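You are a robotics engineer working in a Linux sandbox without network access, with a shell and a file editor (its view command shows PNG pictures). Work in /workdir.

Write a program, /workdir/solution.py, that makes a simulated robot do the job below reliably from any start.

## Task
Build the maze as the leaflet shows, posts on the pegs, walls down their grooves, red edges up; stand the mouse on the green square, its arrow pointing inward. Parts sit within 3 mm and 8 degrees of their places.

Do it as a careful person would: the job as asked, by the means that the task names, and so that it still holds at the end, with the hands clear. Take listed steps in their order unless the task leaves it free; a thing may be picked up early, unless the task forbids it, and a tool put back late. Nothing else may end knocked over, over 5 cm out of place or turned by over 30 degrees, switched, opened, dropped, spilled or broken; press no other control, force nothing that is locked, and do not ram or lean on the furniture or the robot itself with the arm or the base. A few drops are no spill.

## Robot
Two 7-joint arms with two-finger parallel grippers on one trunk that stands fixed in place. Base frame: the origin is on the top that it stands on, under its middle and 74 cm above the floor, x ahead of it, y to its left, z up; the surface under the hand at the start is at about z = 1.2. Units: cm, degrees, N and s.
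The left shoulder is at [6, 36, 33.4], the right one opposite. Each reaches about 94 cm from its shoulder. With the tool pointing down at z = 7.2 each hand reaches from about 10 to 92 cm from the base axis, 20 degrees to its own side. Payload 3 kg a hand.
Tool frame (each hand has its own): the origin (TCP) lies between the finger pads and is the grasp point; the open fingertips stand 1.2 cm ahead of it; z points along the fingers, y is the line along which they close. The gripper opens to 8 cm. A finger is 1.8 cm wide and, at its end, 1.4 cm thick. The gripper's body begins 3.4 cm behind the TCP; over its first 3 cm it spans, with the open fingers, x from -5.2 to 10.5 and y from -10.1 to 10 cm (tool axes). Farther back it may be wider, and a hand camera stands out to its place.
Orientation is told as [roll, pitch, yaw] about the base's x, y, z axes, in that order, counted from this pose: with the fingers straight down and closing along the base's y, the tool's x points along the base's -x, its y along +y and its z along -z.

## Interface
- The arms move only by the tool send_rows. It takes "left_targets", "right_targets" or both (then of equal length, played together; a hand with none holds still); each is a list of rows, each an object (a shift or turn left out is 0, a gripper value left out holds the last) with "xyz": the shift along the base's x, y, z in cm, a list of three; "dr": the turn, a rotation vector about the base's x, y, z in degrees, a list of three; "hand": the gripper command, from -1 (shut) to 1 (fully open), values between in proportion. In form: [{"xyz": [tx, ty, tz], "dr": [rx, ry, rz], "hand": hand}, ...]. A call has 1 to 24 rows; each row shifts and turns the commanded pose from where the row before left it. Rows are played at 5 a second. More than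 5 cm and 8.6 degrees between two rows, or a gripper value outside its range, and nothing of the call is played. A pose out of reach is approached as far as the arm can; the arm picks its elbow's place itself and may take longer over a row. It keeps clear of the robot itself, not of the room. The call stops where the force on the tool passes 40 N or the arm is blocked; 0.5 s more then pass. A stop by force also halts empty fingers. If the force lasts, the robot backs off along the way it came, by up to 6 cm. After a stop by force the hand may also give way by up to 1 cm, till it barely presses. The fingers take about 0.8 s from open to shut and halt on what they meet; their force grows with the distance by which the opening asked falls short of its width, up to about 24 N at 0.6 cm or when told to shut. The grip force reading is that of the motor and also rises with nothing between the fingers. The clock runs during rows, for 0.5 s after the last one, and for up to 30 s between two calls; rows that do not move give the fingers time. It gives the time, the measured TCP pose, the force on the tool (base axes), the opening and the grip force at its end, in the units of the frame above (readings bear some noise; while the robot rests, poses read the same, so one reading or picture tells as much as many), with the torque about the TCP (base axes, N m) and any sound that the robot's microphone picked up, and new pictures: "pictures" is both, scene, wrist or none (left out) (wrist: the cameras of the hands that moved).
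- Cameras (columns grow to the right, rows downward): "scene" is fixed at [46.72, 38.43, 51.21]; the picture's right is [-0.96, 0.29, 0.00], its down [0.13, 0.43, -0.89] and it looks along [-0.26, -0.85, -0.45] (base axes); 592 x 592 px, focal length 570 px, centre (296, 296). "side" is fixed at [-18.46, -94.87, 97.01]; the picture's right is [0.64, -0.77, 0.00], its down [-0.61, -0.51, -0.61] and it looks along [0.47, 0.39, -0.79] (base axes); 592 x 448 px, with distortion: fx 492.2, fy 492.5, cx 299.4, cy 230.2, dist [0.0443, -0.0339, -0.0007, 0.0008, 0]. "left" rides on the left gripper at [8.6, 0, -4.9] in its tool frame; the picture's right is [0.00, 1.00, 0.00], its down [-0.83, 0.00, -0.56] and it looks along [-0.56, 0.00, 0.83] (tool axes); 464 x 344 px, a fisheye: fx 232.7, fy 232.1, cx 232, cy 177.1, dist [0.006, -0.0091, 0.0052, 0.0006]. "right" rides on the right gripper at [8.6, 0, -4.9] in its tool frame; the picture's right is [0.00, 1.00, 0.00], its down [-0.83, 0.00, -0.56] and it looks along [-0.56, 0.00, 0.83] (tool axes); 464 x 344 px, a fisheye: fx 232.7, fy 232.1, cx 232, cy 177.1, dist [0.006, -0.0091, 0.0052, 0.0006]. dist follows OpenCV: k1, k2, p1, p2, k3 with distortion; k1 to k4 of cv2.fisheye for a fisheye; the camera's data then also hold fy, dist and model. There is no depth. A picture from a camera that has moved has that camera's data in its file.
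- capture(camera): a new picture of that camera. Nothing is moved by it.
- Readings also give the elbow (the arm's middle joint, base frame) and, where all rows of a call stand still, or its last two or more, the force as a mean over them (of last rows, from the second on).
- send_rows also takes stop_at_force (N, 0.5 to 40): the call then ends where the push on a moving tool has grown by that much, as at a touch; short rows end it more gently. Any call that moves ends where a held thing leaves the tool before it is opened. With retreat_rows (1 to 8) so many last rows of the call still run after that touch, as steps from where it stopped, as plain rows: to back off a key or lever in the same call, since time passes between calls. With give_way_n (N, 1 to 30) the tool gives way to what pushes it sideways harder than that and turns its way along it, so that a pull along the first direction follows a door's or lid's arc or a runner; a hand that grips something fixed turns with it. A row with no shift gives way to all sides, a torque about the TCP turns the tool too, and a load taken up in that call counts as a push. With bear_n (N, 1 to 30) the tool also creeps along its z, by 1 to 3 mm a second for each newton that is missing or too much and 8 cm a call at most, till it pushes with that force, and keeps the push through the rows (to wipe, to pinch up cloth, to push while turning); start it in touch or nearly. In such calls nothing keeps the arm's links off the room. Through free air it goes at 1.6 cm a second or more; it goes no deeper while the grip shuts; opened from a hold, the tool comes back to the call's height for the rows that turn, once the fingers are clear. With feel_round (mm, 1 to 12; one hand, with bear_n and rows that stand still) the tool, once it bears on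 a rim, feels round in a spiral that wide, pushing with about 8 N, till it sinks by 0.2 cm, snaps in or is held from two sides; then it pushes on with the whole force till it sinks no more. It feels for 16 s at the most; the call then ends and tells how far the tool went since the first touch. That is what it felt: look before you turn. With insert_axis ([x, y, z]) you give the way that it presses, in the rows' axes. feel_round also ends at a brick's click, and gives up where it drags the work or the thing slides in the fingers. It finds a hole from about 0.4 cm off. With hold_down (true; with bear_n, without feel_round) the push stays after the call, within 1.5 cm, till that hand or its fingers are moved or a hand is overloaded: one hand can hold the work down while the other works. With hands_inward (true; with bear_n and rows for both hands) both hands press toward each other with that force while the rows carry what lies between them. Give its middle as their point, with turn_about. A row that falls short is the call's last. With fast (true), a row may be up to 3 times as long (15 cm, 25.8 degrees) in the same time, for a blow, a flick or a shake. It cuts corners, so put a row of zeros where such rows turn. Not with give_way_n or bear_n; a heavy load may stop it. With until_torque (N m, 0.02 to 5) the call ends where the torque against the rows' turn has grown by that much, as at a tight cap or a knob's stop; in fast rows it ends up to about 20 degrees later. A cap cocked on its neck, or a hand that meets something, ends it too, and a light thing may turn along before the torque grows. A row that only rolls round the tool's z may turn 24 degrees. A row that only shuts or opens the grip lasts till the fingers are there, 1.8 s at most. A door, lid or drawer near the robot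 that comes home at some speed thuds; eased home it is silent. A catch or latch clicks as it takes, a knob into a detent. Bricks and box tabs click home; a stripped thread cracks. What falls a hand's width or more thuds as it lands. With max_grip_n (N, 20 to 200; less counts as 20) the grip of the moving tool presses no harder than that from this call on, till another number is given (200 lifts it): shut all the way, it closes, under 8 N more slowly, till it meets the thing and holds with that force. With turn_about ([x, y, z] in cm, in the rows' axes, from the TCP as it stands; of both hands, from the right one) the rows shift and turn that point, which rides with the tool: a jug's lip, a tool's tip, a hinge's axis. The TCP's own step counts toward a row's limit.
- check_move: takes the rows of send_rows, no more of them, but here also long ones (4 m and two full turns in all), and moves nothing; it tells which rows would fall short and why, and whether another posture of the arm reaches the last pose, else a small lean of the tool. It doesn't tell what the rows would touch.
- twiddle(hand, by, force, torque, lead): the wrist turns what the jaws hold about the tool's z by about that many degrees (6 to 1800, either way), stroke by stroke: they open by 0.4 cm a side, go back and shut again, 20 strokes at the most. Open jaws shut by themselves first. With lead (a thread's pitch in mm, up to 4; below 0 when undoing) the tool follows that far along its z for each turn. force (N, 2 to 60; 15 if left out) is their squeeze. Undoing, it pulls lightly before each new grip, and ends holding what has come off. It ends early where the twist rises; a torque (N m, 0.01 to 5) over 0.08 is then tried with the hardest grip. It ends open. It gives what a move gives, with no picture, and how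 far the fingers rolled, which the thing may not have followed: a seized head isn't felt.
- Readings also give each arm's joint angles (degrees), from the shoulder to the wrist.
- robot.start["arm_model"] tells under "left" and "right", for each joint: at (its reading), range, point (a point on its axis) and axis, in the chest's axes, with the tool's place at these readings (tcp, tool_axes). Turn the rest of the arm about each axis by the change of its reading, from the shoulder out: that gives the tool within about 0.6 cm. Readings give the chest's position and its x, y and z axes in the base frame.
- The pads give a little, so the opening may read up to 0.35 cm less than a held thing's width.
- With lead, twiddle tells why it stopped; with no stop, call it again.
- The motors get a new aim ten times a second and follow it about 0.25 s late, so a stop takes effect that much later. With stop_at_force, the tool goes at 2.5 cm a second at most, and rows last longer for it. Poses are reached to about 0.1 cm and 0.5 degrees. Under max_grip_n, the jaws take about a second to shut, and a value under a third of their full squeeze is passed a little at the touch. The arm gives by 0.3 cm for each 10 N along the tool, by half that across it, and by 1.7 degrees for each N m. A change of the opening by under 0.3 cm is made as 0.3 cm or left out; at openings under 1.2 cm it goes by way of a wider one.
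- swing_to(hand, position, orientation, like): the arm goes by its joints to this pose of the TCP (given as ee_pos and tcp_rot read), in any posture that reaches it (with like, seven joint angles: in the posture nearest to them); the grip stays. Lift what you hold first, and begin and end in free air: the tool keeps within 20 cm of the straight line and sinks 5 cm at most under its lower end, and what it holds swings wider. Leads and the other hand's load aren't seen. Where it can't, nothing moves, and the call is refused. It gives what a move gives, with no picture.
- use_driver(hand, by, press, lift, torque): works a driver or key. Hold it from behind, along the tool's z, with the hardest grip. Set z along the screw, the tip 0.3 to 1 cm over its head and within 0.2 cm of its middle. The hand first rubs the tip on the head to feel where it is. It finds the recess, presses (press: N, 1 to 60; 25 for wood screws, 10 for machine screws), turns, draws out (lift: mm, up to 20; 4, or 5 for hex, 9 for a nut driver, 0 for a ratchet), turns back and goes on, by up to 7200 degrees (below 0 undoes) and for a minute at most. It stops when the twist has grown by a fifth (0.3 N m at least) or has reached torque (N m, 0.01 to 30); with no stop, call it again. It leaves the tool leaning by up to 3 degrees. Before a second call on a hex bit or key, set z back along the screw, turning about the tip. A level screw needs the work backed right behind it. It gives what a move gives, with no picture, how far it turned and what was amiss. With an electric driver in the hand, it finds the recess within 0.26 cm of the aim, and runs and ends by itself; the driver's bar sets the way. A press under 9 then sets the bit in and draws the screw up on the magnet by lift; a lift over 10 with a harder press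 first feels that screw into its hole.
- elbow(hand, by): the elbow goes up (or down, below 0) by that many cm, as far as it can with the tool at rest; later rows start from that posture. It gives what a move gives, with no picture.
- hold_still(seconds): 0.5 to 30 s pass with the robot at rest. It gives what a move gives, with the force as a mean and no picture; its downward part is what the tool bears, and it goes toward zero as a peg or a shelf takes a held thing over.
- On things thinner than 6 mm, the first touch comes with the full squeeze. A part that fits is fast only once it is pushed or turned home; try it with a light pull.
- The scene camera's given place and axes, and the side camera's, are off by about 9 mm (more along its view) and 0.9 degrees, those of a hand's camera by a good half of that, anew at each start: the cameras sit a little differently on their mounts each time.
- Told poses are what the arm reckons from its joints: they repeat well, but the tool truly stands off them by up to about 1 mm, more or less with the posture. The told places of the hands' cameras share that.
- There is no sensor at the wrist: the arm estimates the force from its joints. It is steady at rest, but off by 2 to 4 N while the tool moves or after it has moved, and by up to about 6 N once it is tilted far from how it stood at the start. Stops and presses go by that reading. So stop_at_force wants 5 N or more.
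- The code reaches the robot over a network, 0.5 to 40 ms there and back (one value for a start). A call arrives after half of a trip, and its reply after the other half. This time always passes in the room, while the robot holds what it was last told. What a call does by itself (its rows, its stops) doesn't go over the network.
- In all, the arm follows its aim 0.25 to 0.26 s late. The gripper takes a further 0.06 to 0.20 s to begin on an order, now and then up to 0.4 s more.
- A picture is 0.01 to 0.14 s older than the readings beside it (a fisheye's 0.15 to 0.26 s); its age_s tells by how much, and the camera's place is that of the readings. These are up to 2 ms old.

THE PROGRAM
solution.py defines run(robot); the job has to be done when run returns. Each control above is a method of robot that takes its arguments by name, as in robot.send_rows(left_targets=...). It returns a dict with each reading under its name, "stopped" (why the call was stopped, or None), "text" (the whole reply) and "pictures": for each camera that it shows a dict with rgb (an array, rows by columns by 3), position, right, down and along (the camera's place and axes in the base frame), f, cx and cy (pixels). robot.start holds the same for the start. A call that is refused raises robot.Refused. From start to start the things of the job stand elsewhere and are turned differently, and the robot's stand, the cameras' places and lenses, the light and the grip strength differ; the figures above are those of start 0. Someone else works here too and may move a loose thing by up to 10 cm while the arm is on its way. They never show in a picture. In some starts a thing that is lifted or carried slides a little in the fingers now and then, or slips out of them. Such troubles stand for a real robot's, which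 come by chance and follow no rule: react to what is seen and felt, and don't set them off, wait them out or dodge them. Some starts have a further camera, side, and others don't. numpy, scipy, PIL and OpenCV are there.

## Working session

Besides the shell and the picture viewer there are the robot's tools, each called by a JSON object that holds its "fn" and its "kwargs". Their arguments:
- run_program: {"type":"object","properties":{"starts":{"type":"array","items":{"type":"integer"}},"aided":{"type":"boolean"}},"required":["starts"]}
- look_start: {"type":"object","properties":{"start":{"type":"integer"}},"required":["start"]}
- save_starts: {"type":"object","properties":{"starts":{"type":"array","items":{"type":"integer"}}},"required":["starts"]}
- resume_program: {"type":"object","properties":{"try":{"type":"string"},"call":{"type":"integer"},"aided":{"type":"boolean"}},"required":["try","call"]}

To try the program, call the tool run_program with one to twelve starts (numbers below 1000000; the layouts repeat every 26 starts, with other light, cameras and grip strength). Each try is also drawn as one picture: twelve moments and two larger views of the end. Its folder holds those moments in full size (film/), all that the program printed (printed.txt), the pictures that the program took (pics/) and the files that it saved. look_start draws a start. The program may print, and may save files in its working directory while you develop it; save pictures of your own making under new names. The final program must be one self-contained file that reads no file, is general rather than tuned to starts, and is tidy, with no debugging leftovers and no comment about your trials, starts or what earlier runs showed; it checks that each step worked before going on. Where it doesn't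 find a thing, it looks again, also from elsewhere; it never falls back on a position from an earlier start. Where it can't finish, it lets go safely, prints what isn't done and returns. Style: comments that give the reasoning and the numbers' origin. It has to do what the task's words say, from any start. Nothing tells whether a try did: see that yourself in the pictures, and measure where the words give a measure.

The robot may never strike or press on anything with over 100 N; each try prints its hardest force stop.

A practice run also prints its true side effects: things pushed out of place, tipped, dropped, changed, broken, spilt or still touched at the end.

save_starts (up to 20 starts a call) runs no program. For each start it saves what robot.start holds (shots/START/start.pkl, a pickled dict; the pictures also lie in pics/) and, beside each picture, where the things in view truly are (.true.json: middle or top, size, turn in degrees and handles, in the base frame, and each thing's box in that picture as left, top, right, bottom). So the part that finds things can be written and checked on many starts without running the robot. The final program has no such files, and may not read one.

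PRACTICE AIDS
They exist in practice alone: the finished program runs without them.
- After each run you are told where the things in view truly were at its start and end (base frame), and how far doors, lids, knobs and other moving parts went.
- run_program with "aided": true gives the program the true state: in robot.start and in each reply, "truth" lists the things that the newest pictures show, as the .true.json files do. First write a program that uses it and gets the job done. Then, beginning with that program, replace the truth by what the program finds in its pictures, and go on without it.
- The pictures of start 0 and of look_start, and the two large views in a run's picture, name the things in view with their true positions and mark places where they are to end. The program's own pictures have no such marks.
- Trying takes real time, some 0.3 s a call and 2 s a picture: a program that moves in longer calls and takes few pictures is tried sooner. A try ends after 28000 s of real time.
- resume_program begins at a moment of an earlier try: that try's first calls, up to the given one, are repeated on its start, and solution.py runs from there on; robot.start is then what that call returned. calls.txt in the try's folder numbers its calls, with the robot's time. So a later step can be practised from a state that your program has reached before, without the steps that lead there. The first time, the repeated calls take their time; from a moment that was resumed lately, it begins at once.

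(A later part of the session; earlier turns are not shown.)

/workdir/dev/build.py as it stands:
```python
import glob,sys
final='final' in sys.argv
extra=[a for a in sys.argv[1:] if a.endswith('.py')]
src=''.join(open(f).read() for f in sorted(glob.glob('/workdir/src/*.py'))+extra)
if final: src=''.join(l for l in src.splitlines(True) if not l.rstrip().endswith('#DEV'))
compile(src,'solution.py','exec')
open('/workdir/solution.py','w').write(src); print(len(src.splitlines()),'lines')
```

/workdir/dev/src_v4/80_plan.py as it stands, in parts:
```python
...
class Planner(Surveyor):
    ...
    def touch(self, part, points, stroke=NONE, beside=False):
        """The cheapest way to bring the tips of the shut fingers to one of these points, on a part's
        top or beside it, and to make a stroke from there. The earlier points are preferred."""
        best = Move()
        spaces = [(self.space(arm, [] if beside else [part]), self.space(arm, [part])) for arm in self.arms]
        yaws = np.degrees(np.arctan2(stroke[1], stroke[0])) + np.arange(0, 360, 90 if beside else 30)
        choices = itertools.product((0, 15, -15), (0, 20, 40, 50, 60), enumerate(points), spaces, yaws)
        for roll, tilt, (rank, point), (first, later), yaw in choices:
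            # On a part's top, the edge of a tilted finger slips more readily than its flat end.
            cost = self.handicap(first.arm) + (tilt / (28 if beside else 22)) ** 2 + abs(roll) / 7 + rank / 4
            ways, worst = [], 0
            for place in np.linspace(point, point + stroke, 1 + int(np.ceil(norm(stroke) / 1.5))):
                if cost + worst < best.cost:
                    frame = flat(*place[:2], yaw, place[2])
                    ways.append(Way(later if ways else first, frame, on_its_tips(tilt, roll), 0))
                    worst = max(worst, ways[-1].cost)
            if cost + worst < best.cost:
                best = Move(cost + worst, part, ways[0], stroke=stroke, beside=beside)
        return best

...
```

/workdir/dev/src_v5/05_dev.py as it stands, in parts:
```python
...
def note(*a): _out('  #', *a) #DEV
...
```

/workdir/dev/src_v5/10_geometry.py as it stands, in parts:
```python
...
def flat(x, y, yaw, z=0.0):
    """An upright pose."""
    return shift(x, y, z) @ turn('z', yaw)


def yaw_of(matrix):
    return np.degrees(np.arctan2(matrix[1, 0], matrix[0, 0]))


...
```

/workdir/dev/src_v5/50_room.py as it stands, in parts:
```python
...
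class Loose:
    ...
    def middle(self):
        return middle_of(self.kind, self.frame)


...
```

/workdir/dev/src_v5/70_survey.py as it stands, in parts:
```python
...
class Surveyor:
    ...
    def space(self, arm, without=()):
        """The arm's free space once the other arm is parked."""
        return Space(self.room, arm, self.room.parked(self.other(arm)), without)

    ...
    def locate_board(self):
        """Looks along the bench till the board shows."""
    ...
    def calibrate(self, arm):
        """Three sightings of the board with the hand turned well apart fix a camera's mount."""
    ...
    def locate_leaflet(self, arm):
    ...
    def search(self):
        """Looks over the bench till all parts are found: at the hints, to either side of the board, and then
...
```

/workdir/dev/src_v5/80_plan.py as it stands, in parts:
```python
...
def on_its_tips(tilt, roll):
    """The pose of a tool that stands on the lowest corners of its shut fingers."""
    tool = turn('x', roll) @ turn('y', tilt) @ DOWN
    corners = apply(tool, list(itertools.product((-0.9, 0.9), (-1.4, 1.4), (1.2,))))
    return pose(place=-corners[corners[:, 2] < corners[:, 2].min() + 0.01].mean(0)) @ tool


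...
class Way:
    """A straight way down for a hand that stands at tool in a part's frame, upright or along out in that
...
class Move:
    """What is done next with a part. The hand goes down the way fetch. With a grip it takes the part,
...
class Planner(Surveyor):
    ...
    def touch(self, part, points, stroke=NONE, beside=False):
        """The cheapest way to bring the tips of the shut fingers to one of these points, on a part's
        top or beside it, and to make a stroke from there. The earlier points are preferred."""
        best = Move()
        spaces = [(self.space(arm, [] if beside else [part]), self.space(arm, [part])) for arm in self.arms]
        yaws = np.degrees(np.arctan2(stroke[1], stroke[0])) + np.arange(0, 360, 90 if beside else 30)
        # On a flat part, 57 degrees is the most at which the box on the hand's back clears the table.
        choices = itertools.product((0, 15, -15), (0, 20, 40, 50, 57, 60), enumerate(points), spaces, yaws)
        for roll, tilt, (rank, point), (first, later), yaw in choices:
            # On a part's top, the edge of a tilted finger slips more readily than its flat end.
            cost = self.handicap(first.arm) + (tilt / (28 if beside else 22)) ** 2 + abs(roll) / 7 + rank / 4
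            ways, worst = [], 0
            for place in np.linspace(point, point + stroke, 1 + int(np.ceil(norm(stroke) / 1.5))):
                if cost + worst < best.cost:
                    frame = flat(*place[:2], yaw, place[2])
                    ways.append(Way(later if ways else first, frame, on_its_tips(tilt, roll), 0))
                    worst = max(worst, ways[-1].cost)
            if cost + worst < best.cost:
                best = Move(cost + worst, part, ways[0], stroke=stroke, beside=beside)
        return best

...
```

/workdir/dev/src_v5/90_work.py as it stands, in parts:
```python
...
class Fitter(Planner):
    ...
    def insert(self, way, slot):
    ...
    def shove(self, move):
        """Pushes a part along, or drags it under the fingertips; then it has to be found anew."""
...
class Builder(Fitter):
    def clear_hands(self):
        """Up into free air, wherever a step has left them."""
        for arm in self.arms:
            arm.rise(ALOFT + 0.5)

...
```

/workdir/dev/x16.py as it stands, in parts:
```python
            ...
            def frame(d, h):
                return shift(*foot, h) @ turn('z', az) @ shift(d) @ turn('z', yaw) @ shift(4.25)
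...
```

```bash
cd /workdir && d=$(ls -d runs/06*_start2016 | tail -1); sed -n '/DEV place/,$p' $d/log.txt | grep -v "view v\|sight board\|adjust\|seen \|swing\|^  0\.\|^ *-\?[0-9.]* .*\]$" | cut -c1-190 | head -70
```

```text
    115.2 r rows [69.83, 5.07, 8.58] [70.8, -3.2, -98.1] F[1.8, 4.5, 0.7] w0.95 g37.3 j[61, 55, -27, 90, -97, 36, -127] 
    116.7 r rows [69.83, 5.08, 8.59] [70.6, -3.7, -98.1] F[1.8, 4.5, 0.5] w1.65 g0.1 j[61, 55, -27, 90, -97, 36, -128] 
    118.0 r rows [69.87, 5.04, 14.12] [70.6, -3.7, -98.1] F[-0.1, 3.6, -1.0] w1.65 g0.1 j[62, 48, -28, 93, -96, 35, -133] 
  # search [71.  5.  8.] 30 missing 1 doubt 404.6
  # DEV gap 3.9713515168739804 7.743181241634027
    138.9 r rows [65.45, 3.09, 12.51] [0.3, 0.2, 0.2] F[0.5, -0.4, 0.2] w0.0 g25.1 j[39, 43, -7, 87, 6, 51, 30] 
    146.8 r rows [66.84, 4.13, 3.59] [0.0, 56.9, 179.6] F[1.3, 4.5, 0.1] w0.0 g25.2 j[62, 57, -32, 92, -102, 16, -30] 
    149.4 r rows [66.9, 4.15, 2.41] [-0.1, 57.1, 179.6] F[1.0, 2.8, 2.8] w0.0 g25.3 j[62, 59, -32, 90, -103, 16, -28] 
    154.1 r rows [70.77, 4.2, 2.0] [0.3, 56.9, 179.9] F[0.0, 5.8, 5.3] w0.0 g24.6 j[56, 63, -30, 82, -97, 14, -36] 
    155.6 r rows [70.87, 4.19, 9.22] [0.1, 56.9, 179.7] F[0.8, 4.6, -0.8] w0.0 g25.5 j[57, 53, -31, 89, -94, 14, -44] 
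  # search [69.  4.  1.] 30 missing 1 doubt 379.7
  # search [69.  4.  1.] 30 missing 1 doubt 379.9
    216.4 r rows [65.68, 3.04, 12.52] [0.5, 0.2, 0.2] F[1.9, -0.3, -1.2] w0.0 g25.1 j[38, 43, -6, 86, 6, 51, 30] 
    224.1 r rows [67.54, 4.08, 3.49] [-0.1, 39.9, 149.4] F[1.8, 2.2, 1.6] w0.0 g24.9 j[46, 54, -9, 85, -52, 39, -67] 
    226.7 r rows [67.59, 4.11, 2.51] [0.2, 40.0, 149.5] F[1.0, 2.0, 1.8] w0.0 g25.2 j[46, 56, -10, 84, -52, 39, -67] STOP stopped in row 10 (right hand): the force on the tool changed by as 
    232.0 r rows [63.6, 6.53, 2.5] [-0.1, 40.2, 149.2] F[3.9, 0.1, 8.0] w0.0 g25.8 j[49, 54, -9, 88, -53, 40, -62] 
    237.3 r rows [58.39, 9.64, 2.5] [-0.1, 40.2, 149.3] F[3.8, 0.6, 6.9] w0.0 g25.0 j[54, 52, -8, 91, -53, 43, -58] 
    238.9 r rows [57.3, 10.3, 2.48] [-0.1, 40.3, 149.2] F[4.1, -0.7, 10.5] w0.0 g24.8 j[55, 51, -8, 92, -53, 44, -57] 
    240.4 r rows [56.99, 10.33, 8.73] [-0.1, 40.3, 149.2] F[2.3, 1.3, -0.5] w0.0 g25.7 j[55, 43, -6, 96, -52, 47, -60] 
    241.1 r rows [56.98, 10.34, 9.31] [-0.1, 40.3, 149.2] F[1.0, 0.9, -0.5] w0.0 g25.2 j[54, 43, -6, 96, -52, 47, -61] 
  # search [69.  4.  1.] 30 missing 1 doubt 380.6
    268.5 r rows [60.96, 9.49, 12.61] [0.4, 0.2, -149.8] F[0.5, -0.7, -1.2] w4.64 g0.1 j[18, 47, 28, 86, -26, 54, -157] 
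  # again [-0.03  0.    0.01 -0.   -0.02  0.  ] 0.84
    273.4 r rows [58.69, 8.04, 4.86] [0.0, -15.9, 92.8] F[-0.3, -0.5, 1.9] w4.64 g0.0 j[28, 45, 11, 101, 12, 27, -67] 
    275.3 r rows [58.79, 7.97, 1.51] [0.0, -15.9, 92.8] F[0.2, -0.6, 1.5] w4.64 g0.1 j[28, 49, 12, 99, 12, 25, -68] 
    276.4 r rows [58.8, 7.95, 1.52] [0.0, -15.9, 92.8] F[0.3, -0.5, 1.5] w3.5 g37.2 j[28, 49, 12, 99, 12, 25, -68] 
    278.0 r rows [58.75, 7.98, 8.12] [0.0, -15.9, 92.8] F[0.5, -0.7, -1.7] w3.5 g37.0 j[28, 41, 11, 102, 13, 30, -67] 
  # DEV FETCHED
    281.6 r rows [58.67, 7.94, 1.51] [-0.2, -16.3, 92.9] F[0.2, -0.7, 1.9] w3.5 g37.0 j[28, 49, 12, 99, 12, 24, -69] STOP stopped in row 16 (right hand): the force on the tool changed by as 
    282.6 r rows [58.75, 7.98, 1.52] [-0.2, -16.3, 92.9] F[0.9, -0.4, 1.1] w4.2 g0.1 j[28, 49, 12, 99, 12, 24, -69] 
    283.9 r rows [58.67, 7.96, 7.05] [-0.2, -16.3, 92.8] F[1.8, -0.2, 0.3] w4.2 g0.1 j[28, 42, 12, 102, 12, 28, -67] 
    284.8 r rows [58.72, 7.98, 9.28] [-0.2, -16.3, 92.8] F[1.0, 1.0, -1.3] w4.2 g0.1 j[27, 39, 12, 102, 12, 30, -66] 
```

```bash
cd /workdir && cat > dev/x22.py <<'E'


def _build(self):
    self.clear_hands()
    arm = self.locate_board()
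    self.calibrate(arm)
    self.locate_leaflet(arm)
    self.hints.append(np.array([58.7, 10.3, 1]))
    self.search()
    room = self.room
    for tilt, off, slide in ((57, -1.2, -4), (57, 0, -4), (57, 0, 4), (50, -1.2, -4), (50, 0, 4)):
        part = max((p for p in room.loose if p.kind == 'wall' and not p.upright), key=lambda p: p.frame[0, 3])
        note('DEV now', part.middle.round(2), round(yaw_of(part.frame)), part.frame[2, :3].round(2), 'next', tilt, off, slide)
        way = Way(self.space(arm, [part]), flat(part.middle[0] + off, part.middle[1], 180, 1.0), on_its_tips(tilt, 0), 0)
        if way.cost == np.inf: note('DEV none'); continue
        try: self.shove(Move(0, part, way, stroke=np.array([slide, 0., 0])))
        except Failed as e: note('FAULT', e)
        self.clear_hands(); self.search()
    part = max((p for p in room.loose if p.kind == 'wall' and not p.upright), key=lambda p: p.frame[0, 3])
    note('DEV now', part.middle.round(2), round(yaw_of(part.frame)))
Builder.build = _build
E
python dev/build.py dev/x22.py; tail -1 runs/065_start2016/calls.txt
```

```text
2498 lines
173 294.9 s swing_to
```

{"fn": "resume_program", "kwargs": {"try": "065_start2016", "call": 171}}

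```text
start 2016: the program ran to its end; ended at 492 s after 134 calls; force stops 0; side effects: none; picture: runs/066_start2016/film.png
truly, at the start (base frame, cm): maze post middle [36.0, -80.8, 1.8], turned -68.0 degrees; maze post middle [26.2, 1.1, 1.8], turned 53.0 degrees; maze post middle [32.4, -62.7, 1.8], turned -133.0 degrees; maze post middle [11.0, -25.2, 1.8], turned -166.0 degrees; maze post middle [38.8, -88.0, 1.8], turned -127.0 degrees; maze post middle [13.3, -15.1, 1.8], turned -154.0 degrees; maze wall middle [19.3, -10.0, 1.8], turned -107.0 degrees; maze wall middle [6.3, -72.9, 1.8], turned -62.0 degrees; maze wall middle [11.1, 4.1, 1.8], turned 11.0 degrees; maze wall middle [17.3, -74.9, 1.8], turned 137.0 degrees; maze wall middle [51.1, -3.2, 1.8], turned -151.0 degrees; maze wall middle [55.1, -72.7, 1.8], turned -31.0 degrees; maze wall middle [35.0, -3.8, 1.8], turned -32.0 degrees; maze wall middle [24.3, -73.3, 1.8], turned 100.0 degrees; maze wall middle [44.3, -11.9, 1.8], turned -117.0 degrees; robot mouse middle [15.8, -59.7, 1.1], turned -20.0 degrees
truly, at the end (base frame, cm): maze post middle [36.0, -80.8, 1.8], turned -68.0 degrees; maze post middle [26.2, 1.1, 1.8], turned 53.0 degrees; maze post middle [32.4, -62.7, 1.8], turned -133.0 degrees; maze post middle [11.0, -25.2, 1.8], turned -166.0 degrees; maze post middle [38.8, -88.0, 1.8], turned -127.0 degrees; maze post middle [13.3, -15.1, 1.8], turned -154.0 degrees; maze wall middle [19.3, -10.0, 1.8], turned -107.0 degrees; maze wall middle [6.3, -72.9, 1.8], turned -62.0 degrees; maze wall middle [11.1, 4.1, 1.8], turned 11.0 degrees; maze wall middle [17.3, -74.9, 1.8], turned 137.0 degrees; maze wall middle [59.0, 10.2, 0.5], turned -87.0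 degrees; maze wall middle [55.1, -72.7, 1.8], turned -31.0 degrees; maze wall middle [35.0, -3.8, 1.8], turned -32.0 degrees; maze wall middle [24.3, -73.3, 1.8], turned 100.0 degrees; maze wall middle [44.3, -11.9, 1.8], turned -117.0 degrees; robot mouse middle [15.8, -59.7, 1.1], turned -20.0 degrees
```

```bash
cd /workdir && d=$(ls -d runs/06*_start2016 | tail -1); sed -n '/DEV now/,$p' $d/log.txt | grep "DEV\|FAULT\|rows" | cut -c1-125 | head -60
```

```text
  # DEV now [58.69 10.36  0.5 ] -87 [-0. -1.  0.] next 57 -1.2 -4
    370.7 r rows [39.74, -8.67, 33.25] [0.5, 34.3, -29.9] F[0.9, -1.1, 1.2] w0.0 g28.4 j[16, -9, 11, 129, 30, 82, 46] 
    378.4 r rows [57.0, 10.34, 3.24] [0.2, 57.1, -180.0] F[1.3, 2.3, 1.2] w0.0 g28.8 j[63, 49, -18, 101, -100, 31, -33] 
    380.9 r rows [57.03, 10.42, 2.41] [0.2, 57.1, -180.0] F[1.0, 4.0, 0.4] w0.0 g28.7 j[62, 50, -17, 100, -101, 32, -33] STOP
    385.6 r rows [53.18, 10.4, 1.83] [0.0, 56.5, 179.9] F[7.3, 2.2, 7.8] w0.0 g28.8 j[65, 48, -16, 105, -101, 34, -30] 
    387.2 r rows [52.92, 10.36, 8.96] [0.0, 57.2, 180.0] F[-0.5, 1.6, -0.3] w0.0 g28.8 j[66, 38, -17, 111, -98, 34, -36] 
  # DEV now [58.65 10.32  0.5 ] 93 [-0.  1. -0.] next 57 0 -4
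    408.9 r rows [60.81, 12.89, 12.62] [0.6, 0.3, -150.1] F[1.4, 1.8, -1.2] w0.0 g28.9 j[22, 50, 27, 78, -26, 57, -155] 
    416.4 r rows [58.09, 10.31, 3.18] [-0.1, 56.9, 179.9] F[2.0, 3.8, -0.6] w0.0 g28.9 j[60, 49, -16, 99, -101, 31, -34] 
    418.9 r rows [58.16, 10.37, 2.39] [0.0, 56.9, 179.9] F[0.3, 3.1, 0.4] w0.0 g28.6 j[60, 50, -16, 99, -101, 31, -34] STOP s
    423.6 r rows [54.48, 10.31, 1.8] [0.0, 56.3, 179.9] F[7.5, 2.7, 9.1] w0.0 g28.6 j[63, 48, -15, 104, -102, 34, -31] 
    425.3 r rows [54.16, 10.27, 8.9] [-0.1, 57.0, -179.9] F[0.3, 3.3, 0.3] w0.0 g28.4 j[64, 38, -16, 110, -99, 34, -37] 
  # DEV now [58.69 10.37  0.5 ] 93 [ 0.  1. -0.] next 57 0 4
    447.0 r rows [60.76, 12.85, 12.53] [0.5, 0.0, -150.1] F[-0.8, -0.7, 0.3] w0.0 g28.0 j[19, 52, 32, 78, -30, 58, -153] 
    454.3 r rows [58.2, 10.35, 3.21] [0.0, 57.1, 179.6] F[0.7, 3.3, -0.5] w0.0 g28.3 j[61, 50, -17, 99, -100, 31, -34] 
    456.8 r rows [58.21, 10.4, 2.39] [0.0, 57.1, 179.7] F[0.2, 3.4, 1.8] w0.0 g28.2 j[61, 51, -17, 98, -100, 31, -34] STOP st
    461.4 r rows [61.44, 10.37, 1.79] [0.0, 56.0, 179.9] F[1.8, 2.1, 2.5] w0.0 g28.5 j[57, 54, -16, 92, -99, 28, -38] STOP st
    463.1 r rows [61.38, 10.4, 9.32] [0.0, 56.2, 179.8] F[2.2, 4.0, 0.8] w0.0 g28.9 j[58, 44, -17, 99, -95, 28, -45] 
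  # DEV now [58.93 10.2   0.5 ] 93 [ 0.  1. -0.] next 50 -1.2 -4
  # DEV none
  # DEV now [58.93 10.2   0.5 ] 93 [ 0.  1. -0.] next 50 0 4
  # DEV none
  # DEV now [58.93 10.2   0.5 ] 93
```

```bash
cd /workdir && python - <<'E'
import sys; sys.path.insert(0,'dev'); from sub import sub
sub('src/80_plan.py','''        # On a flat part, 57 degrees is the most at which the box on the hand's back clears the table.
        choices = itertools.product((0, 15, -15), (0, 20, 40, 50, 57, 60), enumerate(points), spaces, yaws)
''','''        choices = itertools.product((0, 15, -15), (0, 20, 40, 50, 60), enumerate(points), spaces, yaws)
''')
E
python dev/build.py
```

```text
2476 lines
```

{"fn": "run_program", "kwargs": {"starts": [2019,1132]}}

```text
start 2019: the program ran to its end; ended at 830 s after 606 calls; force stops 1, the hardest at 40 N; side effects: none; picture: runs/067_start2019/film.png
truly, at the start (base frame, cm): maze post middle [37.2, -57.0, 1.8], turned -76.0 degrees; maze post middle [26.1, 16.0, 1.8], turned -33.0 degrees; maze post middle [46.0, -56.6, 1.8], turned -85.0 degrees; maze post middle [17.3, -12.3, 1.8], turned -71.0 degrees; maze post middle [25.3, -53.7, 1.8], turned -54.0 degrees; maze post middle [11.9, -3.4, 1.8], turned 63.0 degrees; maze wall middle [17.2, 16.6, 1.8], turned 160.0 degrees; maze wall middle [57.8, -56.7, 1.8], turned 17.0 degrees; maze wall middle [31.7, 3.1, 1.8], turned 14.0 degrees; maze wall middle [35.4, -46.1, 1.8], turned 90.0 degrees; maze wall middle [15.9, 27.1, 1.8], turned 8.0 degrees; maze wall middle [31.9, -68.7, 1.8], turned -118.0 degrees; maze wall middle [8.9, 9.7, 1.8], turned -169.0 degrees; maze wall middle [48.4, -49.0, 1.8], turned 125.0 degrees; maze wall middle [46.4, 23.2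, 1.8], turned -136.0 degrees; robot mouse middle [19.1, -60.2, 1.1], turned 53.0 degrees
truly, at the end (base frame, cm): maze post middle [41.2, -28.2, 3.0], turned -89.0 degrees; maze post middle [31.6, -28.2, 3.0], turned -90.0 degrees; maze post middle [31.6, -18.6, 3.0], turned -90.0 degrees; maze post middle [41.2, -18.6, 3.0], turned 180.0 degrees; maze post middle [31.6, -9.0, 3.0], turned 91.0 degrees; maze post middle [41.2, -9.0, 3.0], turned -92.0 degrees; maze wall middle [46.1, -28.2, 3.0], turned 0.0 degrees; maze wall middle [41.2, -23.4, 3.0], turned 90.0 degrees; maze wall middle [22.1, -13.9, 3.0], turned -90.0 degrees; maze wall middle [36.4, -8.9, 3.0], turned -180.0 degrees; maze wall middle [22.0, -23.5, 3.0], turned 90.0 degrees; maze wall middle [31.6, -33.0, 3.0], turned 90.0 degrees; maze wall middle [22.0, -33.0, 3.0], turned 90.0 degrees; maze wall middle [26.8, -9.0, 3.0], turned 180.0 degrees; maze wall middle [36.3, -18.6, 3.0], turned 0.0 degrees; robot mouse middle [26.8, -4.2, 2.3], turned -90.0 degrees
Trying again: the wall does not go in.
Trying again: the hand was held up where it should be free.

start 1132: the program ran to its end; ended at 776 s after 570 calls; force stops 0; side effects: none; picture: runs/067_start1132/film.png
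truly, at the start (base frame, cm): maze post middle [36.0, -80.8, 1.8], turned -68.0 degrees; maze post middle [26.2, 1.1, 1.8], turned 53.0 degrees; maze post middle [32.4, -62.7, 1.8], turned -133.0 degrees; maze post middle [11.0, -25.2, 1.8], turned -166.0 degrees; maze post middle [38.8, -88.0, 1.8], turned -127.0 degrees; maze post middle [13.3, -15.1, 1.8], turned -154.0 degrees; maze wall middle [19.3, -10.0, 1.8], turned -107.0 degrees; maze wall middle [6.3, -72.9, 1.8], turned -62.0 degrees; maze wall middle [11.1, 4.1, 1.8], turned 11.0 degrees; maze wall middle [17.3, -74.9, 1.8], turned 137.0 degrees; maze wall middle [51.1, -3.2, 1.8], turned -151.0 degrees; maze wall middle [55.1, -72.7, 1.8], turned -31.0 degrees; maze wall middle [35.0, -3.8, 1.8], turned -32.0 degrees; maze wall middle [24.3, -73.3, 1.8], turned 100.0 degrees; maze wall middle [44.3, -11.9, 1.8], turned -117.0 degrees; robot mouse middle [15.8, -59.7, 1.1], turned -20.0 degrees
truly, at the end (base frame, cm): maze post middle [31.6, -38.6, 3.0], turned -2.0 degrees; maze post middle [31.6, -48.2, 3.0], turned -1.0 degrees; maze post middle [41.2, -38.6, 3.0], turned -180.0 degrees; maze post middle [41.2, -48.2, 3.0], turned 179.0 degrees; maze post middle [31.6, -29.0, 3.0], turned 177.0 degrees; maze post middle [41.2, -29.0, 3.0], turned 0.0 degrees; maze wall middle [22.0, -33.8, 3.0], turned -90.0 degrees; maze wall middle [22.0, -43.4, 3.0], turned -90.0 degrees; maze wall middle [22.0, -52.9, 3.0], turned -90.0 degrees; maze wall middle [36.5, -29.0, 3.0], turned 180.0 degrees; maze wall middle [41.3, -43.4, 3.0], turned -90.0 degrees; maze wall middle [36.5, -38.7, 3.0], turned 0.0 degrees; maze wall middle [26.8, -29.0, 3.0], turned 1.0 degrees; maze wall middle [31.6,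 -53.1, 3.0], turned 90.0 degrees; maze wall middle [46.1, -48.2, 3.0], turned -180.0 degrees; robot mouse middle [26.8, -24.2, 2.3], turned -90.0 degrees
Trying again: the post has been moved.
```

```bash
cd /workdir && d=$(ls -d runs/06*_start2019 | tail -1); grep -n "FAULT\|LOSS" $d/log.txt | cut -c1-150; grep -B12 -A3 "FAULT" $d/log.txt | grep -v "view v\|sight board\|adjust\|swing" | cut -c1-170 | head -60
```

```text
367:  # FAULT the wall does not go in
771:  # FAULT the hand was held up where it should be free
    287.4 r rows [36.5, -18.51, 8.82] [0.1, -3.6, -179.9] F[-1.2, 0.3, -1.5] w0.91 g31.0 j[30, 2, 0, 162, 5, 19, -155] STOP stopped in row 6 (right hand): the force on th
  # blocked [0.025 0.088 3.603]
    290.6 r rows [36.76, -18.53, 8.18] [0.1, -4.6, -179.6] F[-0.5, -0.7, 2.5] w0.91 g30.6 j[29, 4, 1, 161, 7, 19, -157] STOP stopped in row 1 (right hand): it sank and be
  # FEEL [0.285 0.068 2.963]
  # held [-0.01 -0.05 -0.45  0.05 -0.2  -0.16] 0.54 0.73 SLID
  # engaged? [-0.19 -0.08  2.5   0.27 -1.91  0.18]
    294.8 r rows [37.07, -18.48, 7.1] [0.1, -4.6, -179.6] F[-0.7, -1.2, 0.6] w0.91 g30.1 j[29, 6, 1, 161, 7, 17, -157] STOP stopped in row 12 (right hand): the force on t
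  # held [-0.    0.02  0.02  0.01 -0.01 -0.1 ] 0.32 0.52 
  # engaged? [-0.49 -0.14  1.42  0.27 -1.91  0.18]
    297.3 r rows [37.09, -18.52, 11.31] [0.1, -4.6, -179.6] F[-0.2, 0.3, -0.5] w0.91 g31.3 j[28, -3, 1, 161, 5, 25, -156] 
  # FAULT the wall does not go in
  # PUT AWAY right wall
--
  # again [ 0.    0.   -0.    0.   -0.    0.08] 1.0
    768.5 r rows [20.31, -61.17, 5.8] [-0.2, 24.1, -126.9] F[-1.4, 0.2, 1.0] w3.35 g0.0 j[-52, 5, -12, 163, 46, 32, 19] 
    770.5 r rows [20.43, -61.28, 2.47] [-0.3, 24.1, -126.5] F[-0.8, -0.9, 1.6] w3.35 g0.0 j[-52, 14, -10, 160, 55, 29, 10] 
    771.4 r rows [20.43, -61.28, 2.47] [-0.3, 24.1, -126.5] F[-0.8, -0.8, 1.8] w2.21 g31.1 j[-52, 14, -10, 160, 55, 29, 10] 
    772.9 r rows [20.38, -61.16, 9.0] [0.1, 23.6, -126.4] F[-1.5, -1.3, -0.1] w2.21 g31.4 j[-52, -3, -15, 166, 36, 35, 27] 
  # held [ 0.01 -0.16  0.09  0.   -0.06 -0.12] 0.63 0.65 
    779.8 r rows [25.29, -4.13, 4.2] [0.0, 24.1, 89.8] F[0.0, 0.2, -1.5] w2.29 g0.4 j[25, 23, 34, 143, -35, 46, 0] STOP stopped in row 4 (right hand): the force on the to
    780.8 r rows [25.29, -4.1, 4.2] [0.0, 24.1, 89.8] F[-0.4, 0.0, 0.0] w2.18 g31.4 j[25, 23, 34, 143, -35, 46, 0] STOP stopped in row 1 (right hand): the force on the to
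  # FAULT the hand was held up where it should be free
    782.2 r rows [25.27, -4.19, 9.29] [0.0, 24.1, 89.8] F[0.5, -0.4, -0.8] w2.18 g31.5 j[21, 13, 40, 146, -25, 50, -7] 
  # PUT AWAY right mouse
```

```bash
cd /workdir && d=runs/067_start2019; sed -n 335,367p $d/log.txt | grep -v "view v\|adjust" | cut -c1-330; echo; sed -n 755,800p $d/log.txt | grep -v "view v\|adjust" | cut -c1-330
```

```text
  #   seen wall [46.4  23.18 -0.  ] 43.6 1.0
  # again [ 0. -0. -0. -0.  0.  0.] 1.0
    268.7 r rows [46.44, 23.15, 6.07] [-0.1, 0.1, 43.6] F[0.1, 0.4, 0.7] w1.98 g0.0 j[46, 51, 12, 84, -13, 47, 19] 
    270.6 r rows [46.33, 23.17, 2.79] [0.1, 0.0, 43.9] F[-0.6, -0.2, 1.1] w1.98 g0.1 j[46, 54, 12, 83, -13, 44, 19] 
    271.6 r rows [46.33, 23.17, 2.8] [0.1, 0.0, 43.9] F[-0.7, -0.2, 1.3] w0.96 g30.7 j[46, 54, 12, 83, -13, 44, 19] 
    273.1 r rows [46.39, 23.08, 9.23] [0.1, 0.0, 43.9] F[-0.9, -0.7, -1.4] w0.91 g30.8 j[45, 47, 13, 85, -12, 49, 18] 
    274.2 r swing(0) [42.76, 22.03, 10.52] [-1.1, 2.0, 59.7] F[-0.9, 0.0, -0.2] w0.91 g30.4 j[48, 42, 12, 92, -12, 50, 5] 
    278.0 r swing(5) [39.72, -10.44, 10.26] [-2.8, 0.0, 156.6] F[-0.6, 0.4, -0.6] w0.91 g31.4 j[34, 6, 3, 154, 3, 18, -123] 
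    279.3 r swing(12) [36.34, -18.74, 10.51] [-0.1, 0.1, 179.8] F[-0.2, 0.8, 0.1] w0.91 g30.9 j[29, -3, 1, 165, 0, 17, -150] 
  # held [-0.13  0.14 -1.2   0.07  2.88 -0.12] 0.15 0.89 SLID
  # sight board 0.96 [-0.031  0.022 -0.009 -0.024 -0.022 -0.024]
    281.5 r rows [36.42, -18.58, 10.44] [0.1, -3.1, -179.5] F[-1.6, -0.6, -0.2] w0.91 g31.0 j[30, -2, 0, 163, 4, 22, -154] 
  # held [-0.   -0.01  0.02  0.03  0.2  -0.04] 0.87 0.95 
  # sight board 0.96 [-0.021  0.04   0.034 -0.031 -0.009  0.001]
    283.5 r rows [36.45, -18.58, 9.34] [0.1, -3.0, 180.0] F[0.1, 0.3, 0.1] w0.91 g31.0 j[30, 0, 0, 163, 4, 19, -154] 
    284.3 r rows [36.56, -18.55, 9.11] [-0.4, -3.0, -180.0] F[-0.2, 0.0, 0.4] w0.91 g31.2 j[30, 1, 0, 163, 6, 18, -156] 
    285.0 r rows [36.45, -18.68, 9.14] [-0.4, -3.0, 180.0] F[0.1, -0.7, 0.3] w0.91 g30.5 j[30, 1, 0, 163, 6, 18, -156] 
    285.7 r rows [36.46, -18.55, 9.12] [0.1, -3.5, 180.0] F[-0.2, -1.5, -1.0] w0.91 g31.1 j[30, 1, 0, 163, 5, 19, -155] 
    287.4 r rows [36.5, -18.51, 8.82] [0.1, -3.6, -179.9] F[-1.2, 0.3, -1.5] w0.91 g31.0 j[30, 2, 0, 162, 5, 19, -155] STOP stopped in row 6 (right hand): the force on the tool changed by as much as was asked; the commanded pose now lies on the row's line, as far along as the tool got
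  # blocked [0.025 0.088 3.603]
    290.6 r rows [36.76, -18.53, 8.18] [0.1, -4.6, -179.6] F[-0.5, -0.7, 2.5] w0.91 g30.6 j[29, 4, 1, 161, 7, 19, -157] STOP stopped in row 1 (right hand): it sank and bears again, or is held from two sides; the commanded pose is now the measured one
  # FEEL [0.285 0.068 2.963]
  # held [-0.01 -0.05 -0.45  0.05 -0.2  -0.16] 0.54 0.73 SLID
  # engaged? [-0.19 -0.08  2.5   0.27 -1.91  0.18]
    294.8 r rows [37.07, -18.48, 7.1] [0.1, -4.6, -179.6] F[-0.7, -1.2, 0.6] w0.91 g30.1 j[29, 6, 1, 161, 7, 17, -157] STOP stopped in row 12 (right hand): the force on the tool changed by as much as was asked; the commanded pose now lies on the row's line, as far along as the tool got
  # held [-0.    0.02  0.02  0.01 -0.01 -0.1 ] 0.32 0.52 
  # engaged? [-0.49 -0.14  1.42  0.27 -1.91  0.18]
    297.3 r rows [37.09, -18.52, 11.31] [0.1, -4.6, -179.6] F[-0.2, 0.3, -0.5] w0.91 g31.3 j[28, -3, 1, 161, 5, 25, -156] 
  # FAULT the wall does not go in

    764.8 r swing(1) [34.75, -54.48, 17.71] [7.2, 31.8, -61.8] F[-1.6, -1.1, 0.9] w3.35 g0.2 j[-41, -4, 0, 148, 19, 66, 10] 
    766.4 r swing(2) [20.31, -61.12, 9.04] [0.3, 24.0, -127.0] F[-1.1, -1.0, 2.1] w3.35 g0.0 j[-53, -3, -13, 166, 37, 35, 27] 
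  #   seen mouse [ 19.16 -60.32  -0.  ] 143.3 1.0
  # again [ 0.    0.   -0.    0.   -0.    0.08] 1.0
    768.5 r rows [20.31, -61.17, 5.8] [-0.2, 24.1, -126.9] F[-1.4, 0.2, 1.0] w3.35 g0.0 j[-52, 5, -12, 163, 46, 32, 19] 
    770.5 r rows [20.43, -61.28, 2.47] [-0.3, 24.1, -126.5] F[-0.8, -0.9, 1.6] w3.35 g0.0 j[-52, 14, -10, 160, 55, 29, 10] 
    771.4 r rows [20.43, -61.28, 2.47] [-0.3, 24.1, -126.5] F[-0.8, -0.8, 1.8] w2.21 g31.1 j[-52, 14, -10, 160, 55, 29, 10] 
    772.9 r rows [20.38, -61.16, 9.0] [0.1, 23.6, -126.4] F[-1.5, -1.3, -0.1] w2.21 g31.4 j[-52, -3, -15, 166, 36, 35, 27] 
    775.0 r swing(6) [38.19, -40.58, 13.92] [-2.3, 22.2, -18.6] F[-0.3, -0.8, -1.7] w2.21 g31.3 j[-22, -4, 13, 154, 3, 52, 7] 
    776.9 r swing(0) [25.25, -4.22, 10.22] [-0.1, 24.2, 89.8] F[0.8, -0.7, -2.1] w2.21 g31.1 j[21, 11, 41, 146, -24, 51, -9] 
  # held [ 0.01 -0.16  0.09  0.   -0.06 -0.12] 0.63 0.65 
  # sight board 0.68 [-0.037  0.021 -0.043 -0.006  0.014 -0.057]
    779.8 r rows [25.29, -4.13, 4.2] [0.0, 24.1, 89.8] F[0.0, 0.2, -1.5] w2.29 g0.4 j[25, 23, 34, 143, -35, 46, 0] STOP stopped in row 4 (right hand): the force on the tool passed its limit at 40 N (the readings are from after the stop); the commanded pose is now the measured one
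    780.8 r rows [25.29, -4.1, 4.2] [0.0, 24.1, 89.8] F[-0.4, 0.0, 0.0] w2.18 g31.4 j[25, 23, 34, 143, -35, 46, 0] STOP stopped in row 1 (right hand): the force on the tool changed by as much as was asked; the commanded pose now lies on the row's line, as far along as the tool got
  # FAULT the hand was held up where it should be free
    782.2 r rows [25.27, -4.19, 9.29] [0.0, 24.1, 89.8] F[0.5, -0.4, -0.8] w2.18 g31.5 j[21, 13, 40, 146, -25, 50, -7] 
  # PUT AWAY right mouse
    786.7 r swing(0) [52.98, 19.19, 25.93] [17.5, -7.2, 10.3] F[-2.0, -0.2, 0.4] w2.18 g31.2 j[22, 30, 30, 97, -7, 40, 40] 
    788.5 r swing(0) [45.53, 26.28, 8.89] [-0.2, 23.9, -45.1] F[0.0, -1.0, -1.2] w2.18 g31.1 j[36, 53, 23, 82, 8, 46, 90] 
  # held [ 0.02 -0.04 -0.45  0.08  0.07  0.22] 0.8 0.89 
    792.1 r rows [45.57, 26.36, 4.44] [0.2, 24.2, -44.9] F[1.4, -1.1, -1.9] w2.18 g31.2 j[37, 58, 22, 80, 8, 43, 88] 
    795.0 r rows [45.5, 26.35, 3.01] [0.1, 24.2, -44.9] F[0.2, -1.6, 0.7] w2.18 g31.3 j[37, 59, 22, 79, 8, 42, 88] STOP stopped in row 12 (right hand): the force on the tool changed by as much as was asked; the commanded pose now lies on the row's line, as far along as the tool got
  # set down [-0.022  0.003  0.049]
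    796.0 r rows [45.5, 26.34, 3.0] [0.1, 24.2, -44.9] F[0.6, -1.6, 0.6] w2.89 g0.2 j[37, 59, 22, 79, 8, 42, 88] 
    797.3 r rows [45.52, 26.38, 8.56] [0.1, 24.2, -44.9] F[1.1, -1.1, -0.5] w2.89 g0.2 j[36, 53, 22, 81, 9, 46, 89] 
    798.0 r rows [45.52, 26.38, 9.23] [0.1, 24.2, -44.9] F[0.9, -1.6, -0.8] w2.89 g0.0 j[36, 52, 22, 82, 9, 46, 89] 
  # PLAN ('mouse', (0.5, 0.5)) right mouse [44.4 25.3  1. ] ([-1.5, 0.0, 2.4], [1.0, -0.0, 0.0], -10, 0, 0) 0.99 direct short 0.0
    799.3 r rows [45.54, 26.37, 9.34] [0.1, 24.2, -45.2] F[0.8, -1.3, -0.3] w3.38 g0.1 j[36, 52, 22, 82, 9, 46, 89] 
    803.7 r swing(0) [45.54, 26.39, 8.96] [0.1, -9.8, 134.9] F[-0.5, -0.6, -1.0] w3.38 g0.0 j[26, 60, 42, 78, -32, 54, -65] 
  #   seen post [46.94 25.03 -0.  ] 0.3 0.25
  # again [-0.12 -0.    0.   -0.   -0.   -0.09] 0.85
    805.8 r rows [45.5, 26.43, 5.6] [-0.3, -10.2, 134.9] F[0.7, 0.4, -0.3] w3.38 g0.0 j[27, 63, 40, 77, -33, 51, -65] 
    807.8 r rows [45.57, 26.41, 2.39] [0.1, -9.8, 134.9] F[0.6, -0.4, 0.1] w3.38 g0.0 j[28, 67, 39, 75, -34, 49, -65] 
    808.7 r rows [45.57, 26.4, 2.38] [0.1, -9.8, 134.9] F[0.7, -0.7, 0.1] w2.21 g31.7 j[28, 66, 39, 75, -34, 49, -65] 
    810.2 r rows [45.65, 26.48, 8.85] [0.3, -10.2, 134.8] F[0.4, -1.4, -1.5] w2.21 g31.2 j[26, 60, 41, 77, -31, 54, -65] 
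    813.1 r swing(0) [25.66, 4.45, 14.56] [-10.9, -4.9, -114.0] F[2.0, -0.7, 0.3] w2.21 g31.3 j[-25, 54, 84, 139, -55, 58, -147] 
    814.1 r swing(1) [25.31, -4.29, 10.1] [0.0, -9.9, -89.9] F[-0.1, -1.9, -1.4] w2.21 g30.8 j[-31, 50, 83, 150, -68, 62, -162] 
  # held [ 0.13 -0.13 -0.02 -0.17 -0.01 -0.04] 0.74 0.8 
  # sight board 0.78 [ 0.093  0.031 -0.048  0.039 -0.016 -0.014]
    816.8 r rows [25.2, -4.12, 4.07] [0.0, -9.8, -90.0] F[0.8, 0.0, -0.4] w2.21 g31.0 j[-22, 52, 70, 147, -77, 57, -158] 
    817.5 r rows [25.31, -4.11, 3.82] [0.0, -9.9, -90.0] F[1.5, -0.4, -0.1] w2.21 g30.6 j[-21, 52, 69, 147, -77, 57, -158] 
```

```bash
cd /workdir && ls src && grep -n "def aim" -A45 src/*.py | head -120
```

```text
00_head.py
05_dev.py
10_geometry.py
20_kit.py
30_view.py
40_arm.py
50_room.py
60_sight.py
70_survey.py
80_plan.py
90_work.py
src/90_work.py:114:    def aim(self, arm, place, height, short):
src/90_work.py-115-        """Brings the held part to this height over a place on the board; returns the tool's pose that seats it.
src/90_work.py-116-
src/90_work.py-117-        Part and board are measured in one picture, so the errors of arm and camera cancel."""
src/90_work.py-118-        for _ in range(3):
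src/90_work.py-119-            view = arm.look()
src/90_work.py-120-            if not self.sight_held(arm, view):
src/90_work.py-121-                raise Failed(f'the {arm.held.kind} does not show in the fingers as it should')
src/90_work.py-122-            board = self.sight_board(arm, view, near=place)
src/90_work.py-123-            tool = (self.room.board if board is None else board) @ place @ inv(arm.held.frame)
src/90_work.py-124-            steady = apart(tool, arm.tool) < 0.4 and angle_between(tool, arm.tool) < 2.5
src/90_work.py-125-            line = [shift(z=each) @ tool for each in (short, HOVER / 2)]
src/90_work.py-126-            if not steady and self.space(arm).descent(line, arm.hand(arm.held.width + SLACK), 0, 0.3)[0] == np.inf:
src/90_work.py-127-                self.heading = None
src/90_work.py-128-                raise Failed(f'the {arm.held.kind} has slid too far in the fingers')
src/90_work.py-129-            arm.move(shift(z=height + 1.2 * (not steady)) @ tool)
src/90_work.py-130-            if steady:
src/90_work.py-131-                return tool
src/90_work.py-132-        raise Failed(f'the {arm.held.kind} does not keep still')
src/90_work.py-133-
src/90_work.py-134-    def went_in(self, arm, seated, height):
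src/90_work.py-135-        """Whether a picture shows the held part level and less than this high over its seat."""
src/90_work.py-136-        self.sight_held(arm, arm.look())
src/90_work.py-137-        off = untwist(inv(seated) @ arm.tool @ arm.held.frame)
src/90_work.py-138-        note('engaged?', off.round(2)) #DEV
src/90_work.py-139-        return off[2] < height and norm(off[3:]) < 2.5
src/90_work.py-140-
src/90_work.py-141-    def engage(self, arm, tool, short):
src/90_work.py-142-        """Lowers the held post on its peg or wall into its grooves, till it is about short of the tool's
src/90_work.py-143-        pose that seats it; tells whether it went in. That pose is returned too, as the part may slide."""
src/90_work.py-144-        held, entry = arm.held, ENTRY[arm.held.kind]
src/90_work.py-145-        seated = tool @ held.frame
src/90_work.py-146-        # Feeling round presses with 8 N, which would swivel a wall that is held off its middle.
src/90_work.py-147-        if not self.lower(arm, tool, entry - 0.5, 6) and abs(held.grip.base[0, 3]) < 0.5:
src/90_work.py-148-            note('blocked', (arm.tool[:3, 3] - tool[:3, 3]).round(3)) #DEV
src/90_work.py-149-            arm.play_rows([{}], bear_n=8, feel_round=3, insert_axis=[0, 0, -1])
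src/90_work.py-150-            note('FEEL', (arm.tool[:3, 3] - tool[:3, 3]).round(3)) #DEV
src/90_work.py-151-        if not self.went_in(arm, seated, entry - 0.3):
src/90_work.py-152-            return False, tool
src/90_work.py-153-        tool = seated @ inv(held.frame)
src/90_work.py-154-        if arm.tool[2, 3] > tool[2, 3] + short + 0.4:
src/90_work.py-155-            self.lower(arm, tool, short + 0.3, 12)
src/90_work.py-156-        # A wall that has caught on a post with one end swivels with hardly any force.
src/90_work.py-157-        if held.kind == 'wall' and (short or held.slid):
src/90_work.py-158-            return self.went_in(arm, seated, short + 0.8), seated @ inv(held.frame)
src/90_work.py-159-        return arm.tool[2, 3] < tool[2, 3] + 0.8, tool
```

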